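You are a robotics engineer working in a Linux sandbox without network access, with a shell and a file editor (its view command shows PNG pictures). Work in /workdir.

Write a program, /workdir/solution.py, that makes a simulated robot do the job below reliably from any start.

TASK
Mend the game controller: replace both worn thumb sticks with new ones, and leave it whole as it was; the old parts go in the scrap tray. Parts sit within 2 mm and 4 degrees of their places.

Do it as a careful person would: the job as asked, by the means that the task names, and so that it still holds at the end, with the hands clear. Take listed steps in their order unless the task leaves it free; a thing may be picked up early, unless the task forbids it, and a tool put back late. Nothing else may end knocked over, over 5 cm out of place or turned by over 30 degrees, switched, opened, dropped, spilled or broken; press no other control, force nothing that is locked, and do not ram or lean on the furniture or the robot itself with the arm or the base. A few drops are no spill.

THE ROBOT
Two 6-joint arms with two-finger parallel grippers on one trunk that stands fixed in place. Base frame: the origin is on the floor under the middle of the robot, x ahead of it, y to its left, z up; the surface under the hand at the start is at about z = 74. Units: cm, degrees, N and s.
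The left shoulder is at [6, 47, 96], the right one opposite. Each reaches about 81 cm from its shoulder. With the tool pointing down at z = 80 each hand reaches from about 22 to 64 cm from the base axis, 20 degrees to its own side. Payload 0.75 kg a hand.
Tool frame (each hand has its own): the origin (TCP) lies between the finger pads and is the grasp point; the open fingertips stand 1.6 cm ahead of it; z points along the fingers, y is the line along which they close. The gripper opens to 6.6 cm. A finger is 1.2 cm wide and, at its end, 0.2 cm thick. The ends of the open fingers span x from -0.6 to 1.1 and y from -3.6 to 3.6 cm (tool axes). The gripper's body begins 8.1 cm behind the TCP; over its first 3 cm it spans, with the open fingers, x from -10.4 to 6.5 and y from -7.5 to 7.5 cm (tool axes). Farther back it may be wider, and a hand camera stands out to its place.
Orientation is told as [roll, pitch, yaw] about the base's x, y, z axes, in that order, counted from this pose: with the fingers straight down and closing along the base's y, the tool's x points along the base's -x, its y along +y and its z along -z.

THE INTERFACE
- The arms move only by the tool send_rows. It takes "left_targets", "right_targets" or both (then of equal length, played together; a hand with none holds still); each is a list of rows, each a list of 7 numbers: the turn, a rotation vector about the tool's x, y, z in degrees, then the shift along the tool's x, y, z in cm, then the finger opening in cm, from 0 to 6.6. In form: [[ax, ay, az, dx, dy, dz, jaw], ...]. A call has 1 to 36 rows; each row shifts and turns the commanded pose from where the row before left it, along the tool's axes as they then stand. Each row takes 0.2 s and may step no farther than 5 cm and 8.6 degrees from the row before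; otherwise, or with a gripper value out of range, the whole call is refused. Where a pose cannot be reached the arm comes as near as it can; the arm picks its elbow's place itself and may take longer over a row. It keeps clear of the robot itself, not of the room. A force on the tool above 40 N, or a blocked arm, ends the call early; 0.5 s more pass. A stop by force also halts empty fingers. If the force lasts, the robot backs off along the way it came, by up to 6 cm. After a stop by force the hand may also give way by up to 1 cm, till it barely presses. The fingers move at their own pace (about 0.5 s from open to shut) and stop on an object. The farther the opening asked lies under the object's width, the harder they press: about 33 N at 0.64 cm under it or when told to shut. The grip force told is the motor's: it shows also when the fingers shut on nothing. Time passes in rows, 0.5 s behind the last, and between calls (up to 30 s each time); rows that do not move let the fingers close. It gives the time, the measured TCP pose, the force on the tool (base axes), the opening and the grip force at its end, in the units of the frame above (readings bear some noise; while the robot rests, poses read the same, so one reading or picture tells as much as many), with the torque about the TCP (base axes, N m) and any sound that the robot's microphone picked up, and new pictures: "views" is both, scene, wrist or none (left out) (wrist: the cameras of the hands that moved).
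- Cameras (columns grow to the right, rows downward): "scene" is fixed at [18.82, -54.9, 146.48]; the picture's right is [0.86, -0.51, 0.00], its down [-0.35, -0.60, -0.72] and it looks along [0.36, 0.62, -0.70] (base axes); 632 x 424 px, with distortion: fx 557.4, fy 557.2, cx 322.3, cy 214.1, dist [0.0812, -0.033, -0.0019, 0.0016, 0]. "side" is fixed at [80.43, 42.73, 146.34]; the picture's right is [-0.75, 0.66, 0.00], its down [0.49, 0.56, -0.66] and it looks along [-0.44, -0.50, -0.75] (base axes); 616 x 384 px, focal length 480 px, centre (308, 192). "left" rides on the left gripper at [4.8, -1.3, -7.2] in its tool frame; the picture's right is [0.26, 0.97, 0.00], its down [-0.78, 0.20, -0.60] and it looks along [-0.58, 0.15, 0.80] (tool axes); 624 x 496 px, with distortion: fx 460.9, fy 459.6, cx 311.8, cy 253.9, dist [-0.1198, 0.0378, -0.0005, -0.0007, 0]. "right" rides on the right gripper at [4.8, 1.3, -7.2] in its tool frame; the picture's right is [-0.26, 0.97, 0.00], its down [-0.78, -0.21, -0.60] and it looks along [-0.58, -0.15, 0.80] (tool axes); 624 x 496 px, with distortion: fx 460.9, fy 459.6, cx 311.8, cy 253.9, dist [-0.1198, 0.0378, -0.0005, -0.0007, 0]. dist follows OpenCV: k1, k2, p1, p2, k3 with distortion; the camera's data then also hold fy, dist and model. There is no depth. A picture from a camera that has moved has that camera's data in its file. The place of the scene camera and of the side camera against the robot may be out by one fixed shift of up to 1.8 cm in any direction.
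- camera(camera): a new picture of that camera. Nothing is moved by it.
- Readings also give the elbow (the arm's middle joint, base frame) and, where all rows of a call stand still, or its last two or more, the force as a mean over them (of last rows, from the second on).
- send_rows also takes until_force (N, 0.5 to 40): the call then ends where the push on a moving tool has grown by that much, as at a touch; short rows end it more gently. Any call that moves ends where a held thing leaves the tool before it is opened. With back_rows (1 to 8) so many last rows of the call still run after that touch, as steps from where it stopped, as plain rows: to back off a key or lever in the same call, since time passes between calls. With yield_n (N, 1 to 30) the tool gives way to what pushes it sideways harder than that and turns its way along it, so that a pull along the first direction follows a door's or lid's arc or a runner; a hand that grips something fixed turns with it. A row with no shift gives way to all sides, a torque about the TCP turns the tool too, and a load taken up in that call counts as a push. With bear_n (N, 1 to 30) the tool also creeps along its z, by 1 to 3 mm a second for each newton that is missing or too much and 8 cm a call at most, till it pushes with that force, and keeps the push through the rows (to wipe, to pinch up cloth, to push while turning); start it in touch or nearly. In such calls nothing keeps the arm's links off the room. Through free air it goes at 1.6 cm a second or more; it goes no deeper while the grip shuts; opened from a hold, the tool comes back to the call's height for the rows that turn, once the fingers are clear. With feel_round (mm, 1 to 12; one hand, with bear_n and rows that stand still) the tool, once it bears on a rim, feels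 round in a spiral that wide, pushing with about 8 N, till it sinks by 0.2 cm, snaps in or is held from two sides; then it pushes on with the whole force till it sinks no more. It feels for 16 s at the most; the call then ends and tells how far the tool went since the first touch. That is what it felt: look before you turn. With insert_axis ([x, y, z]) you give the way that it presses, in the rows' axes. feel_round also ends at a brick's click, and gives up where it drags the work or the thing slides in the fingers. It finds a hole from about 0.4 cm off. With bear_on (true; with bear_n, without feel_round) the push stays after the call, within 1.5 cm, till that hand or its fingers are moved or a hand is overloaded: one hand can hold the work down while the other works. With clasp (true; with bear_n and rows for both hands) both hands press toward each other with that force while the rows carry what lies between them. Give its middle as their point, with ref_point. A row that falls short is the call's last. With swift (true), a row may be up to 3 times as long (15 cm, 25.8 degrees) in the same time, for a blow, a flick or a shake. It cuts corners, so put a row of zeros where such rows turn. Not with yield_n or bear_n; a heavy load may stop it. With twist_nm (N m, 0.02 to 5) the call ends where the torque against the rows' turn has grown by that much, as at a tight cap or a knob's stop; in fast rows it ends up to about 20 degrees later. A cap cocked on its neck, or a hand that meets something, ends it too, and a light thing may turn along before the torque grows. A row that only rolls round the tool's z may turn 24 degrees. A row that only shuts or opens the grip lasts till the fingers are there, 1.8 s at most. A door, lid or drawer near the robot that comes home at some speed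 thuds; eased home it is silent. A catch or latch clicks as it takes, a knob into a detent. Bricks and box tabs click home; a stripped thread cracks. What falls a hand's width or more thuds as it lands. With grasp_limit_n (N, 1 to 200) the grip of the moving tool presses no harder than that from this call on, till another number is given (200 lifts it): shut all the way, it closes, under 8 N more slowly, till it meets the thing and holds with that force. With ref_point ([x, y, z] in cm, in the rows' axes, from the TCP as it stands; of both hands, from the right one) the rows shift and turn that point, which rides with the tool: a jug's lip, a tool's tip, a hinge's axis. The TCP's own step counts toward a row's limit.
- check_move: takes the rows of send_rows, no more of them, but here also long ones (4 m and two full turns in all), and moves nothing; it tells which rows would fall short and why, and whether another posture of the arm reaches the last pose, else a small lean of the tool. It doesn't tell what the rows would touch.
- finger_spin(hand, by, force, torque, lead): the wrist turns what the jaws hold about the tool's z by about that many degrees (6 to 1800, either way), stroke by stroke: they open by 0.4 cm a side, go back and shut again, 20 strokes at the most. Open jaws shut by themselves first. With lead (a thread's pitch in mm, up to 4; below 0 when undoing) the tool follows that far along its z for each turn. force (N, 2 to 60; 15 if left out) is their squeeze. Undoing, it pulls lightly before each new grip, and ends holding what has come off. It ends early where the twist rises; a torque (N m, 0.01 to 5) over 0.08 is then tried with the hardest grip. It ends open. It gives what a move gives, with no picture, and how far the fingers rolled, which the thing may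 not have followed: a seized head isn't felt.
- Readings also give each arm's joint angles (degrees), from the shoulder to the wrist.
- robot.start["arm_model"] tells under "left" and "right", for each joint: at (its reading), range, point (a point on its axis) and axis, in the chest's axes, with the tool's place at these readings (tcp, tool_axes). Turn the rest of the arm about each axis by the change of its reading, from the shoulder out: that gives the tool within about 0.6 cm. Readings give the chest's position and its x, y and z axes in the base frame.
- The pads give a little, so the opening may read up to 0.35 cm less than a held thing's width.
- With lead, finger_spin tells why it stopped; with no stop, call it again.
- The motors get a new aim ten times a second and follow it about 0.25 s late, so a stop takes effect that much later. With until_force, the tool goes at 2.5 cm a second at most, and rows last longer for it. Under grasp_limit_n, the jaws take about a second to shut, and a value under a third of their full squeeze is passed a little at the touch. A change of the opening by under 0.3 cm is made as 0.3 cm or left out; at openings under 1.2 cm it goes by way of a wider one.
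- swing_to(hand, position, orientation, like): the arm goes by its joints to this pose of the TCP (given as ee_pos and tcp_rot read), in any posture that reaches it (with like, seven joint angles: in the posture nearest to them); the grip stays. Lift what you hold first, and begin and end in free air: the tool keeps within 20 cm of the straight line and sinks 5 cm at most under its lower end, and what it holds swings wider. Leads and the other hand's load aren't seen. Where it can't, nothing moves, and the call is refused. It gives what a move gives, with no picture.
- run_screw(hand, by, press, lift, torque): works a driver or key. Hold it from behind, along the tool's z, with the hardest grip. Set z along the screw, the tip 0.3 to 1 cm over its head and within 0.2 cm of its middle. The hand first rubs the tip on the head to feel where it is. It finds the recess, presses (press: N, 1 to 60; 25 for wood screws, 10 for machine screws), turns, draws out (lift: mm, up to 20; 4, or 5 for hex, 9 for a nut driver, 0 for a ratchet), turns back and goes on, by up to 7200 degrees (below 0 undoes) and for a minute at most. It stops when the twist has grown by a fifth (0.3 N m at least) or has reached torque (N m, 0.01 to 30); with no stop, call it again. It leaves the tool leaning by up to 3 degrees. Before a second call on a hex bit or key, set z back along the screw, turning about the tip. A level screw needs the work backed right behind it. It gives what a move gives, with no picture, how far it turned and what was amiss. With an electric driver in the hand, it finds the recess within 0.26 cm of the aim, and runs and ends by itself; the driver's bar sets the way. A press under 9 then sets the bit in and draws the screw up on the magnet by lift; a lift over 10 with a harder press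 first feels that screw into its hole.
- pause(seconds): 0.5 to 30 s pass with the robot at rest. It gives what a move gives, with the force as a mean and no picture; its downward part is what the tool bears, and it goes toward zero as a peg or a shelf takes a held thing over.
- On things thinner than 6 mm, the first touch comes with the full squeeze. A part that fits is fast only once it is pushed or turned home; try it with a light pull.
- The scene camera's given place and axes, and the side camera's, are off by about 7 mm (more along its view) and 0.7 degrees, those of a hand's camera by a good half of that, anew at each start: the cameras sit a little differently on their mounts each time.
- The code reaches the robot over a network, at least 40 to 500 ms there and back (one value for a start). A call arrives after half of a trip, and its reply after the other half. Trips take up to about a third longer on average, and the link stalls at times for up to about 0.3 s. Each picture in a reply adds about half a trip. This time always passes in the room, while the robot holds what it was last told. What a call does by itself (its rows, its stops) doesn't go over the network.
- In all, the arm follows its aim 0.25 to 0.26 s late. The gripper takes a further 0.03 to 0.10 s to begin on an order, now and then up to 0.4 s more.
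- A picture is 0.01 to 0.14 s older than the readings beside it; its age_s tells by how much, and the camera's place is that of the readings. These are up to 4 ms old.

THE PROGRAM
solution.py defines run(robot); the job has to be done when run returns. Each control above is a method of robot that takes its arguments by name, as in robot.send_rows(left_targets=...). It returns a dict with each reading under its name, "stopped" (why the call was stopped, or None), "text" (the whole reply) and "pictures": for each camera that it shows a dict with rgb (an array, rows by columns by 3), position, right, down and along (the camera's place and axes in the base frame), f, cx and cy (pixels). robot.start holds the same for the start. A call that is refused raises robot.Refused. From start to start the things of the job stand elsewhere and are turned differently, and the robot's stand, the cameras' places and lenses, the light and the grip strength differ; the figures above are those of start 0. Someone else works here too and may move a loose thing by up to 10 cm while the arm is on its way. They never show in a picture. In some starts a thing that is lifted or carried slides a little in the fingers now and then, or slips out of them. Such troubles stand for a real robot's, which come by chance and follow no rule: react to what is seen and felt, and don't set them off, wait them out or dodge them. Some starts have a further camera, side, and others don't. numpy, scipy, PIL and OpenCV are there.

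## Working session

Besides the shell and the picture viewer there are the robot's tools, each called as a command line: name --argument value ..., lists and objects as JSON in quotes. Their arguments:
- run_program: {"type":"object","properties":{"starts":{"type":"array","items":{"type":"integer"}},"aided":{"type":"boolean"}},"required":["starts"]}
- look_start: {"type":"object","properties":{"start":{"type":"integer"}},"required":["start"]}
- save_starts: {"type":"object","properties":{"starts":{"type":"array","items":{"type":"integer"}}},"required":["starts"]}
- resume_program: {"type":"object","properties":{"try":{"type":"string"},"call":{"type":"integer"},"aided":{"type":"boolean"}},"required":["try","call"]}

Start 0 reads:
time_s: 0.0
left_ee_pos: [35.21, 22.43, 98.8]
left_tcp_rot: [0.8, 1.0, -0.1]
left_contact_force: [-0.3, -0.8, 1.3]
left_ft_torque: [-0.01, -0.04, 0.0]
left_gripper_width: 6.59
left_gripper_force: 0.0
left_joint angles: [40.0, 6.5, 0.0, 95.7, 0.1, 79.1, 39.8]
left_elbow: [13.12, 41.0, 125.09]
right_ee_pos: [28.15, -6.25, 105.2]
right_tcp_rot: [-1.1, 0.6, 0.4]
right_contact_force: [-0.7, -1.0, -1.0]
right_ft_torque: [0.02, 0.01, 0.01]
right_gripper_width: 6.59
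right_gripper_force: 0.1
right_joint angles: [61.5, 22.7, 0.0, 60.0, 0.1, 98.6, 61.0]
right_elbow: [14.19, -32.0, 121.39]
chest position: [-0.01, 0.01, 95.99]
chest axes: [[1.0, 0.0, 0.0], [0.0, 1.0, 0.0], [0.0, 0.0, 1.0]]
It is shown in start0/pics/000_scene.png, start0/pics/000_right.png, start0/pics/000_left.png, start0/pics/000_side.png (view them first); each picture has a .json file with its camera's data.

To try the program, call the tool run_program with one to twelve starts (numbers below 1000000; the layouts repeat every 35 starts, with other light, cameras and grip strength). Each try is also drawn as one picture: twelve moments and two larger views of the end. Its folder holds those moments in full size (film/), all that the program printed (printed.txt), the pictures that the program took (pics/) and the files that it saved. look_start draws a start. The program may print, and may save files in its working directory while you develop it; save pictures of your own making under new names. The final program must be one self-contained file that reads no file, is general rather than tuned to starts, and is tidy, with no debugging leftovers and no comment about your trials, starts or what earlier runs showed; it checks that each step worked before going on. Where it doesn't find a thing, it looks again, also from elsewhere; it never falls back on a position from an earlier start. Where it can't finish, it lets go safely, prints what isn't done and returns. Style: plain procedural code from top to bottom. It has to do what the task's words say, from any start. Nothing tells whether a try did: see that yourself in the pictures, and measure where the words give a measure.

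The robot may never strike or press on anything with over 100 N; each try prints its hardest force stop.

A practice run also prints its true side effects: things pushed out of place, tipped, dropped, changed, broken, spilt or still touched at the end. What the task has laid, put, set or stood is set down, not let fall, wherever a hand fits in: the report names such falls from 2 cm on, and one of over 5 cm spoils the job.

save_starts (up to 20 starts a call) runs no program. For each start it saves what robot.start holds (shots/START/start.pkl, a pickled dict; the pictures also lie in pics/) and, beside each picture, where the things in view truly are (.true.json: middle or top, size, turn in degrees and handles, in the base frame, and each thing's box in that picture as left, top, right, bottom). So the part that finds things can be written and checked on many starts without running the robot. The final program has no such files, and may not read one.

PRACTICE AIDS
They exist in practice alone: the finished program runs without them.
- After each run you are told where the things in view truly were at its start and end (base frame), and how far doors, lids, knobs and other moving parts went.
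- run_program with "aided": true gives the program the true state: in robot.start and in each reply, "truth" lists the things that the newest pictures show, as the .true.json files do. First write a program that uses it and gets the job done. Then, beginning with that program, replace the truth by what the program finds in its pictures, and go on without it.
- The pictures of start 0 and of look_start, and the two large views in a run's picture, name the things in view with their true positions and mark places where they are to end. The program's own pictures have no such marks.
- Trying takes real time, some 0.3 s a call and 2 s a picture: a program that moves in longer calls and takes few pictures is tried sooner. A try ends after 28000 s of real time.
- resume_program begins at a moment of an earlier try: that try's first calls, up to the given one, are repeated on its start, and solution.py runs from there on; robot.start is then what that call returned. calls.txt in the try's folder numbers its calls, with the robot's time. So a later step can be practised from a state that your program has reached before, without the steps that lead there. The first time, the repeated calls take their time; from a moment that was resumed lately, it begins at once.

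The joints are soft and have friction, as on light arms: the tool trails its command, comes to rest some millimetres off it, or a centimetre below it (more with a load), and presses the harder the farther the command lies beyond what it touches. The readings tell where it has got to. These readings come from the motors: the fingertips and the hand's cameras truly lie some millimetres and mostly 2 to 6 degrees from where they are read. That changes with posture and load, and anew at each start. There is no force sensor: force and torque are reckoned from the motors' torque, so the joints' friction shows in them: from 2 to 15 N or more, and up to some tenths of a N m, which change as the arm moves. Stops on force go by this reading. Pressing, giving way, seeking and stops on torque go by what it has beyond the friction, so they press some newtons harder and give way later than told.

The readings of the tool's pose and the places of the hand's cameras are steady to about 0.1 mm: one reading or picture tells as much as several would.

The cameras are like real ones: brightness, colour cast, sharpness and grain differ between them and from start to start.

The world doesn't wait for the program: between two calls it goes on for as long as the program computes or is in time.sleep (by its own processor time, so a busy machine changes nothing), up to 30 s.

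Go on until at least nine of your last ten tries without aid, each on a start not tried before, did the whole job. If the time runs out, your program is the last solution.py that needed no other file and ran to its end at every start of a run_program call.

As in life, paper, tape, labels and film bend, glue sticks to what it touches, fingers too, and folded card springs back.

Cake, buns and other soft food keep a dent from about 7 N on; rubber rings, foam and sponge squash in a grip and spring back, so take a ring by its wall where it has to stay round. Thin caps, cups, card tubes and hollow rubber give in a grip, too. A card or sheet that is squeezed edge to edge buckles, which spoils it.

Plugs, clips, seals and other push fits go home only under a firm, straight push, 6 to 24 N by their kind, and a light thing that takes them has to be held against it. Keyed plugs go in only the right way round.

```bash
cd /workdir; ls -laR . | head -60; cat start0/pics/*.json; nproc; free -g; python3 --version
```

```text
.:
total 16
drwxr-xr-x  4 agent agent 4096 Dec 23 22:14 .
drwxr-xr-x 22 root  root  4096 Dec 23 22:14 ..
drwxr-xr-x  2 agent agent 4096 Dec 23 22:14 pics
drwxr-xr-x  3 agent agent 4096 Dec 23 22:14 start0

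./pics:
total 8
drwxr-xr-x 2 agent agent 4096 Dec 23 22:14 .
drwxr-xr-x 4 agent agent 4096 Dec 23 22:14 ..

./start0:
total 12
drwxr-xr-x 3 agent agent 4096 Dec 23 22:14 .
drwxr-xr-x 4 agent agent 4096 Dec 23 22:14 ..
drwxr-xr-x 2 agent agent 4096 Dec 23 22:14 pics

./start0/pics:
total 1464
drwxr-xr-x 2 agent agent   4096 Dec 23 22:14 .
drwxr-xr-x 3 agent agent   4096 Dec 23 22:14 ..
-rw-r--r-- 1 agent agent    276 Jan  1  1970 000_left.json
-rw-r--r-- 1 agent agent 397701 Jan  1  1970 000_left.png
-rw-r--r-- 1 agent agent    277 Jan  1  1970 000_right.json
-rw-r--r-- 1 agent agent 353888 Jan  1  1970 000_right.png
-rw-r--r-- 1 agent agent    272 Jan  1  1970 000_scene.json
-rw-r--r-- 1 agent agent 384346 Jan  1  1970 000_scene.png
-rw-r--r-- 1 agent agent    196 Jan  1  1970 000_side.json
-rw-r--r-- 1 agent agent 328395 Jan  1  1970 000_side.png
{"position": [30.42, 20.94, 106.11], "right": [-0.2526, 0.9674, 0.0169], "down": [0.7867, 0.1952, 0.5857], "along": [0.5632, 0.1613, -0.8104], "f": 460.9, "cx": 311.8, "cy": 253.9, "fy": 459.6, "dist": [-0.1198, 0.0378, -0.0005, -0.0007, 0], "model": "radial", "age_s": 0.115}{"position": [23.45, -4.9, 112.48], "right": [0.2489, 0.9682, -0.0227], "down": [0.7835, -0.1875, 0.5923], "along": [0.5693, -0.1653, -0.8054], "f": 460.9, "cx": 311.8, "cy": 253.9, "fy": 459.6, "dist": [-0.1198, 0.0378, -0.0005, -0.0007, 0], "model": "radial", "age_s": 0.116}{"position": [18.82, -54.9, 146.48], "right": [0.8628, -0.5055, 0.0], "down": [-0.3515, -0.6001, -0.7185], "along": [0.3632, 0.62, -0.6955], "f": 557.4, "cx": 322.3, "cy": 214.1, "fy": 557.2, "dist": [0.0812, -0.033, -0.0019, 0.0016, 0], "model": "radial", "age_s": 0.126}{"position": [80.43, 42.73, 146.34], "right": [-0.7508, 0.6605, 0.0], "down": [0.4942, 0.5618, -0.6634], "along": [-0.4382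, -0.4981, -0.7483], "f": 479.5, "cx": 308.0, "cy": 192.0, "age_s": 0.113}2
               total        used        free      shared  buff/cache   available
Mem:               3           0           3           0           0           3
Swap:              0           0           0
Python 3.13.15
```

View /workdir/start0/pics/000_scene.png

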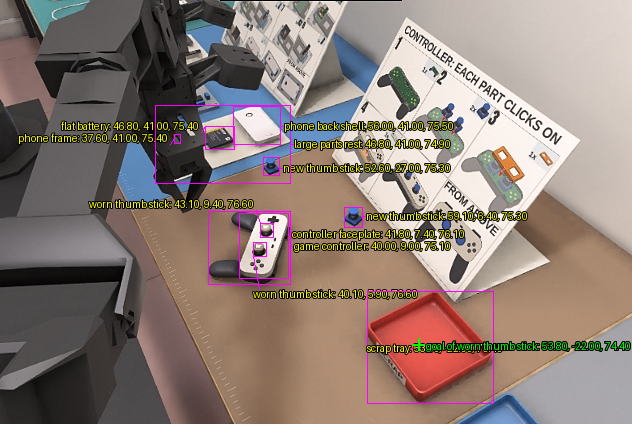

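View /workdir/start0/pics/000_right.png

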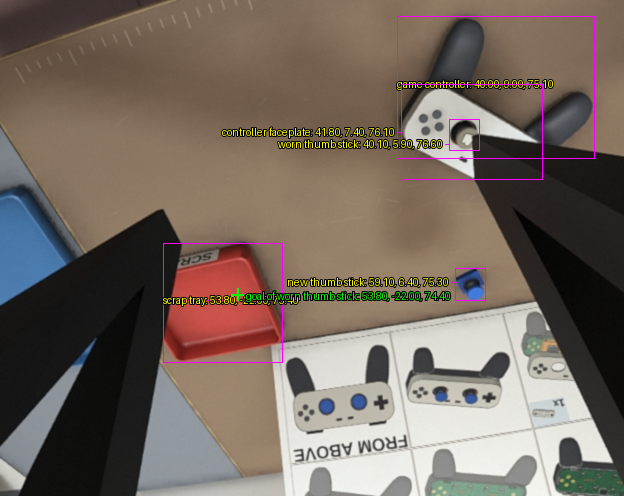

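View /workdir/start0/pics/000_left.png

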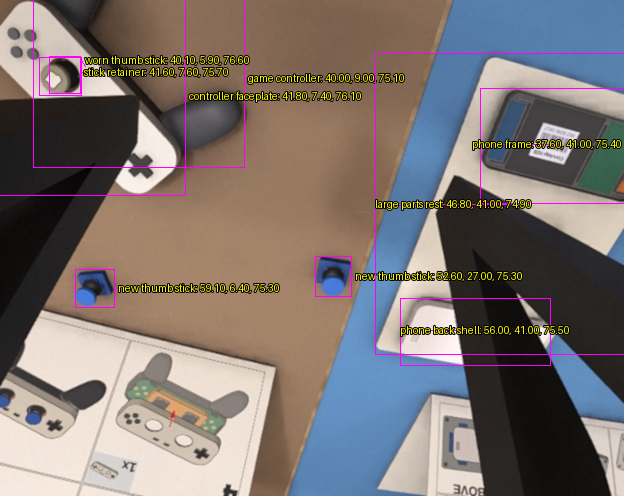

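View /workdir/start0/pics/000_side.png

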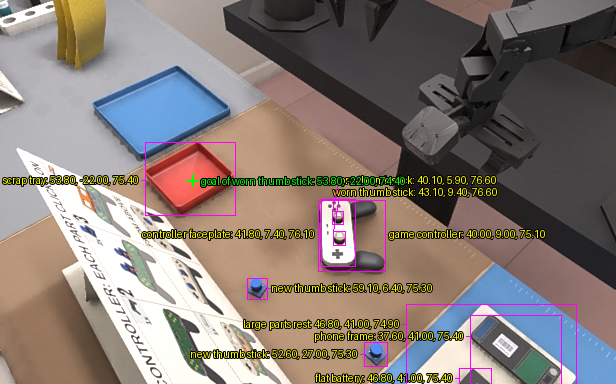

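save_starts --starts '[0,1,2,3,4,5,6,7,8,9,10,11,12,13,14,15,16,17,18,19]'

```text
shots/0: start.pkl, pics/000_scene.true.json, pics/000_right.true.json, pics/000_left.true.json, pics/000_side.true.json
shots/1: start.pkl, pics/000_scene.true.json, pics/000_right.true.json, pics/000_left.true.json, pics/000_side.true.json
shots/2: start.pkl, pics/000_scene.true.json, pics/000_right.true.json, pics/000_left.true.json, pics/000_side.true.json
shots/3: start.pkl, pics/000_scene.true.json, pics/000_right.true.json, pics/000_left.true.json, pics/000_side.true.json
shots/4: start.pkl, pics/000_scene.true.json, pics/000_right.true.json, pics/000_left.true.json, pics/000_side.true.json
shots/5: start.pkl, pics/000_scene.true.json, pics/000_right.true.json, pics/000_left.true.json, pics/000_side.true.json
shots/6: start.pkl, pics/000_scene.true.json, pics/000_right.true.json, pics/000_left.true.json, pics/000_side.true.json
shots/7: start.pkl, pics/000_scene.true.json, pics/000_right.true.json, pics/000_left.true.json, pics/000_side.true.json
shots/8: start.pkl, pics/000_scene.true.json, pics/000_right.true.json, pics/000_left.true.json, pics/000_side.true.json
shots/9: start.pkl, pics/000_scene.true.json, pics/000_right.true.json, pics/000_left.true.json, pics/000_side.true.json
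shots/10: start.pkl, pics/000_scene.true.json, pics/000_right.true.json, pics/000_left.true.json, pics/000_side.true.json
shots/11: start.pkl, pics/000_scene.true.json, pics/000_right.true.json, pics/000_left.true.json, pics/000_side.true.json
shots/12: start.pkl, pics/000_scene.true.json, pics/000_right.true.json, pics/000_left.true.json, pics/000_side.true.json
shots/13: start.pkl, pics/000_scene.true.json, pics/000_right.true.json, pics/000_left.true.json, pics/000_side.true.json
shots/14: start.pkl, pics/000_scene.true.json, pics/000_right.true.json, pics/000_left.true.json, pics/000_side.true.json
shots/15: start.pkl, pics/000_scene.true.json, pics/000_right.true.json, pics/000_left.true.json, pics/000_side.true.json
shots/16: start.pkl, pics/000_scene.true.json, pics/000_right.true.json, pics/000_left.true.json, pics/000_side.true.json
shots/17: start.pkl, pics/000_scene.true.json, pics/000_right.true.json, pics/000_left.true.json, pics/000_side.true.json
shots/18: start.pkl, pics/000_scene.true.json, pics/000_right.true.json, pics/000_left.true.json, pics/000_side.true.json
shots/19: start.pkl, pics/000_scene.true.json, pics/000_right.true.json, pics/000_left.true.json, pics/000_side.true.json
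```

save_starts --starts '[20,21,22,23,24,25,26,27,28,29,30,31,32,33,34,35,36,37,38,39]'

```text
shots/20: start.pkl, pics/000_scene.true.json, pics/000_right.true.json, pics/000_left.true.json, pics/000_side.true.json
shots/21: start.pkl, pics/000_scene.true.json, pics/000_right.true.json, pics/000_left.true.json, pics/000_side.true.json
shots/22: start.pkl, pics/000_scene.true.json, pics/000_right.true.json, pics/000_left.true.json, pics/000_side.true.json
shots/23: start.pkl, pics/000_scene.true.json, pics/000_right.true.json, pics/000_left.true.json, pics/000_side.true.json
shots/24: start.pkl, pics/000_scene.true.json, pics/000_right.true.json, pics/000_left.true.json, pics/000_side.true.json
shots/25: start.pkl, pics/000_scene.true.json, pics/000_right.true.json, pics/000_left.true.json, pics/000_side.true.json
shots/26: start.pkl, pics/000_scene.true.json, pics/000_right.true.json, pics/000_left.true.json, pics/000_side.true.json
shots/27: start.pkl, pics/000_scene.true.json, pics/000_right.true.json, pics/000_left.true.json, pics/000_side.true.json
shots/28: start.pkl, pics/000_scene.true.json, pics/000_right.true.json, pics/000_left.true.json, pics/000_side.true.json
shots/29: start.pkl, pics/000_scene.true.json, pics/000_right.true.json, pics/000_left.true.json, pics/000_side.true.json
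shots/30: start.pkl, pics/000_scene.true.json, pics/000_right.true.json, pics/000_left.true.json, pics/000_side.true.json
shots/31: start.pkl, pics/000_scene.true.json, pics/000_right.true.json, pics/000_left.true.json, pics/000_side.true.json
shots/32: start.pkl, pics/000_scene.true.json, pics/000_right.true.json, pics/000_left.true.json, pics/000_side.true.json
shots/33: start.pkl, pics/000_scene.true.json, pics/000_right.true.json, pics/000_left.true.json, pics/000_side.true.json
shots/34: start.pkl, pics/000_scene.true.json, pics/000_right.true.json, pics/000_left.true.json, pics/000_side.true.json
shots/35: start.pkl, pics/000_scene.true.json, pics/000_right.true.json, pics/000_left.true.json, pics/000_side.true.json
shots/36: start.pkl, pics/000_scene.true.json, pics/000_right.true.json, pics/000_left.true.json, pics/000_side.true.json
shots/37: start.pkl, pics/000_scene.true.json, pics/000_right.true.json, pics/000_left.true.json, pics/000_side.true.json
shots/38: start.pkl, pics/000_scene.true.json, pics/000_right.true.json, pics/000_left.true.json, pics/000_side.true.json
shots/39: start.pkl, pics/000_scene.true.json, pics/000_right.true.json, pics/000_left.true.json, pics/000_side.true.json
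```

```bash
cd /workdir; ls shots/0 shots/0/pics; cat shots/0/pics/000_scene.true.json; echo; cat shots/0/pics/000_left.true.json; python3 -c "
import pickle
d=pickle.load(open('shots/0/start.pkl','rb'))
for k,v in d.items():
    if k=='pictures':
        for c,p in v.items(): print(c,{a:(b if a!='rgb' else b.shape) for a,b in p.items()})
    else: print(k,':',v)
"
```

```text
shots/0:
pics
start.pkl

shots/0/pics:
000_left.json
000_left.png
000_left.true.json
000_right.json
000_right.png
000_right.true.json
000_scene.json
000_scene.png
000_scene.true.json
000_side.json
000_side.png
000_side.true.json
{"time_s": 0.0, "things": [{"name": "game controller", "centre": [40.0, 9.0, 75.1], "size": [14.9, 11.0, 2.1], "yaw": -131.0, "tilt": 0, "foot_top_z": [74.0, 76.1], "box": [208, 211, 290, 284]}, {"name": "new thumb stick", "centre": [52.6, 27.0, 75.3], "size": [2.6, 2.4, 2.5], "yaw": -88.0, "tilt": 0, "foot_top_z": [74.0, 76.5], "box": [263, 157, 279, 175]}, {"name": "new thumb stick", "centre": [59.1, 6.4, 75.3], "size": [2.6, 2.4, 2.5], "yaw": -71.0, "tilt": 0, "foot_top_z": [74.0, 76.5], "box": [344, 207, 362, 227]}, {"name": "stick retainer", "centre": [41.6, 7.6, 75.7], "size": [8.3, 3.7, 0.8], "yaw": -131.0, "tilt": 0, "foot_top_z": [75.3, 76.1]}, {"name": "controller faceplate", "centre": [41.8, 7.4, 76.1], "size": [14.0, 5.4, 1.3], "yaw": -131.0, "tilt": 0, "foot_top_z": [75.4, 76.7], "box": [239, 213, 288, 278]}, {"name": "worn thumb stick", "centre": [43.1, 9.4, 76.6], "size": [2.6, 2.4, 2.5], "yaw": -131.0, "tilt": 0, "foot_top_z": [75.3, 77.8], "box": [260, 223, 273, 237]}, {"name": "worn thumb stick", "centre": [40.1, 5.9, 76.6], "size": [2.6, 2.4, 2.5], "yaw": -131.0, "tilt": 0, "foot_top_z": [75.3, 77.8], "box": [253, 242, 266, 256]}, {"name": "scrap", "top":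 [53.8, -22.0, 74.4], "size": [12.4, 12.4], "yaw": -90.0}, {"name": "phone frame", "centre": [37.6, 41.0, 75.4], "size": [12.3, 5.7, 0.6], "yaw": -90.0, "tilt": 0, "foot_top_z": [75.1, 75.7], "box": [174, 134, 180, 143]}, {"name": "flat battery", "centre": [46.8, 41.0, 75.4], "size": [5.7, 5.3, 0.5], "yaw": -90.0, "tilt": 0, "foot_top_z": [75.1, 75.6], "box": [205, 126, 234, 149]}, {"name": "large parts rest", "centre": [46.8, 41.0, 74.9], "size": [16.0, 27.0, 1.8], "yaw": -90.0, "tilt": 0, "foot_top_z": [74.0, 75.8], "box": [155, 105, 290, 183]}, {"name": "phone back shell", "centre": [56.0, 41.0, 75.5], "size": [12.6, 6.0, 0.8], "yaw": -90.0, "tilt": 0, "foot_top_z": [75.1, 75.9], "box": [233, 106, 280, 144]}, {"name": "scrap tray", "centre": [53.8, -22.0, 75.4], "size": [13.0, 13.0, 2.8], "yaw": -90.0, "tilt": 0, "foot_top_z": [74.0, 76.8], "box": [367, 291, 493, 403]}]}
{"time_s": 0.0, "things": [{"name": "game controller", "centre": [40.0, 9.0, 75.1], "size": [14.9, 11.0, 2.1], "yaw": -131.0, "tilt": 0, "foot_top_z": [74.0, 76.1], "box": [33, -12, 244, 167]}, {"name": "new thumb stick", "centre": [52.6, 27.0, 75.3], "size": [2.6, 2.4, 2.5], "yaw": -88.0, "tilt": 0, "foot_top_z": [74.0, 76.5], "box": [315, 256, 351, 296]}, {"name": "new thumb stick", "centre": [59.1, 6.4, 75.3], "size": [2.6, 2.4, 2.5], "yaw": -71.0, "tilt": 0, "foot_top_z": [74.0, 76.5], "box": [75, 269, 114, 307]}, {"name": "stick retainer", "centre": [41.6, 7.6, 75.7], "size": [8.3, 3.7, 0.8], "yaw": -131.0, "tilt": 0, "foot_top_z": [75.3, 76.1], "box": [49, 56, 80, 93]}, {"name": "controller faceplate", "centre": [41.8, 7.4, 76.1], "size": [14.0, 5.4, 1.3], "yaw": -131.0, "tilt": 0, "foot_top_z": [75.4, 76.7], "box": [-13, -6, 185, 195]}, {"name": "worn thumb stick", "centre": [43.1, 9.4, 76.6],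 "size": [2.6, 2.4, 2.5], "yaw": -131.0, "tilt": 0, "foot_top_z": [75.3, 77.8]}, {"name": "worn thumb stick", "centre": [40.1, 5.9, 76.6], "size": [2.6, 2.4, 2.5], "yaw": -131.0, "tilt": 0, "foot_top_z": [75.3, 77.8], "box": [39, 57, 81, 95]}, {"name": "scrap", "top": [53.8, -22.0, 74.4], "size": [12.4, 12.4], "yaw": -90.0}, {"name": "phone frame", "centre": [37.6, 41.0, 75.4], "size": [12.3, 5.7, 0.6], "yaw": -90.0, "tilt": 0, "foot_top_z": [75.1, 75.7], "box": [480, 88, 640, 203]}, {"name": "flat battery", "centre": [46.8, 41.0, 75.4], "size": [5.7, 5.3, 0.5], "yaw": -90.0, "tilt": 0, "foot_top_z": [75.1, 75.6]}, {"name": "large parts rest", "centre": [46.8, 41.0, 74.9], "size": [16.0, 27.0, 1.8], "yaw": -90.0, "tilt": 0, "foot_top_z": [74.0, 75.8], "box": [375, 53, 639, 354]}, {"name": "phone back shell", "centre": [56.0, 41.0, 75.5], "size": [12.6, 6.0, 0.8], "yaw": -90.0, "tilt": 0, "foot_top_z": [75.1, 75.9], "box": [400, 298, 550, 365]}, {"name": "scrap tray", "centre": [53.8, -22.0, 75.4], "size": [13.0, 13.0, 2.8], "yaw": -90.0, "tilt": 0, "foot_top_z": [74.0, 76.8]}]}stopped : None
text : time_s: 0.0
left_ee_pos: [35.21, 22.43, 98.8]
left_tcp_rot: [0.8, 1.0, -0.1]
left_contact_force: [-0.3, -0.8, 1.3]
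left_ft_torque: [-0.01, -0.04, 0.0]
left_gripper_width: 6.59
left_gripper_force: 0.0
left_joint angles: [40.0, 6.5, 0.0, 95.7, 0.1, 79.1, 39.8]
left_elbow: [13.12, 41.0, 125.09]
right_ee_pos: [28.15, -6.25, 105.2]
right_tcp_rot: [-1.1, 0.6, 0.4]
right_contact_force: [-0.7, -1.0, -1.0]
right_ft_torque: [0.02, 0.01, 0.01]
right_gripper_width: 6.59
right_gripper_force: 0.1
right_joint angles: [61.5, 22.7, 0.0, 60.0, 0.1, 98.6, 61.0]
right_elbow: [14.19, -32.0, 121.39]
chest position: [-0.01, 0.01, 95.99]
chest axes: [[1.0, 0.0, 0.0], [0.0, 1.0, 0.0], [0.0, 0.0, 1.0]]
time_s : 0.0
left_ee_pos : [35.21, 22.43, 98.8]
left_tcp_rot : [0.8, 1.0, -0.1]
left_contact_force : [-0.3, -0.8, 1.3]
left_ft_torque : [-0.01, -0.04, 0.0]
left_gripper_width : 6.59
left_gripper_force : 0.0
left_joint angles : [40.0, 6.5, 0.0, 95.7, 0.1, 79.1, 39.8]
left_elbow : [13.12, 41.0, 125.09]
right_ee_pos : [28.15, -6.25, 105.2]
right_tcp_rot : [-1.1, 0.6, 0.4]
right_contact_force : [-0.7, -1.0, -1.0]
right_ft_torque : [0.02, 0.01, 0.01]
right_gripper_width : 6.59
right_gripper_force : 0.1
right_joint angles : [61.5, 22.7, 0.0, 60.0, 0.1, 98.6, 61.0]
right_elbow : [14.19, -32.0, 121.39]
chest position : [-0.01, 0.01, 95.99]
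chest axes : [[1.0, 0.0, 0.0], [0.0, 1.0, 0.0], [0.0, 0.0, 1.0]]
scene {'position': array([ 18.82, -54.9 , 146.48]), 'right': array([ 0.8628, -0.5055,  0.    ]), 'down': array([-0.3515, -0.6001, -0.7185]), 'along': array([ 0.3632,  0.62  , -0.6955]), 'f': 557.4, 'cx': 322.3, 'cy': 214.1, 'fy': 557.2, 'dist': array([ 0.0812, -0.033 , -0.0019,  0.0016,  0.    ]), 'model': 'radial', 'age_s': 0.126, 'rgb': (424, 632, 3)}
right {'position': array([ 23.45,  -4.9 , 112.48]), 'right': array([ 0.2489,  0.9682, -0.0227]), 'down': array([ 0.7835, -0.1875,  0.5923]), 'along': array([ 0.5693, -0.1653, -0.8054]), 'f': 460.9, 'cx': 311.8, 'cy': 253.9, 'fy': 459.6, 'dist': array([-0.1198,  0.0378, -0.0005, -0.0007,  0.    ]), 'model': 'radial', 'age_s': 0.116, 'rgb': (496, 624, 3)}
left {'position': array([ 30.42,  20.94, 106.11]), 'right': array([-0.2526,  0.9674,  0.0169]), 'down': array([0.7867, 0.1952, 0.5857]), 'along': array([ 0.5632,  0.1613, -0.8104]), 'f': 460.9, 'cx': 311.8, 'cy': 253.9, 'fy': 459.6, 'dist': array([-0.1198,  0.0378, -0.0005, -0.0007,  0.    ]), 'model': 'radial', 'age_s': 0.115, 'rgb': (496, 624, 3)}
side {'position': array([ 80.43,  42.73, 146.34]), 'right': array([-0.7508,  0.6605,  0.    ]), 'down': array([ 0.4942,  0.5618, -0.6634]), 'along': array([-0.4382, -0.4981, -0.7483]), 'f': 479.5, 'cx': 308.0, 'cy': 192.0, 'age_s': 0.113, 'rgb': (384, 616, 3)}
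arm_model : {'left': {'at': [40.05, 6.5, 0.0, 95.73, 0.08, 79.12, 39.84], 'range': [[-175.0, 175.0], [-104.0, 70.0], [0.0, 0.0], [2.0, 178.0], [-175.0, 175.0], [-105.0, 126.0], [-175.0, 175.0]], 'point': [[6.0, 47.0, -4.8], [6.0, 47.0, 0.0], [6.0, 47.0, 0.0], [13.13, 41.01, 29.13], [28.09, 28.43, 24.9], [35.57, 22.14, 22.78], [35.38, 22.29, 12.31]], 'axis': [[0.0, 0.0, -1.0], [0.6434, 0.7655, 0.0], [0.0, 0.0, 0.0], [0.6434, 0.7655, 0.0], [-0.7482, 0.6288, 0.2117], [0.6432, 0.7657, -0.0014], [0.0189, -0.014, 0.9997]], 'slides': [False, False, False, False, False, False, False], 'tcp': [35.2, 22.42, 2.81], 'tool_axes': [[-0.9998, 0.0025, 0.0181], [0.0027, 0.9999, 0.014], [-0.0181, 0.014, -0.9997]]}, 'right': {'at': [61.46, 22.69, 0.0, 60.04, 0.06, 98.57, 61.0], 'range': [[-175.0, 175.0], [-104.0, 70.0], [0.0, 0.0], [2.0, 178.0], [-175.0, 175.0], [-105.0, 126.0], [-175.0, 175.0]], 'point': [[6.0, -47.0, -4.81], [6.0, -47.0, 0.0], [6.0, -47.0, 0.0], [14.15, -32.01, 25.38], [23.63, -14.58, 27.91], [28.37, -5.86, 29.18], [28.24, -6.07, 18.71]], 'axis': [[0.0, 0.0, 1.0], [-0.8785, 0.4777, 0.0], [0.0, 0.0, 0.0], [-0.8785, 0.4777, 0.0], [0.4739, 0.8715, 0.1265], [-0.8786, 0.4776, 0.0011], [-0.0119, -0.0195, -0.9997]], 'slides': [False, False, False, False, False, False, False], 'tcp': [28.14, -6.25, 9.21], 'tool_axes': [[-0.9999, -0.0073, 0.0112], [-0.0075, 0.9998, -0.0194], [-0.0111, -0.0195, -0.9997]]}}
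```

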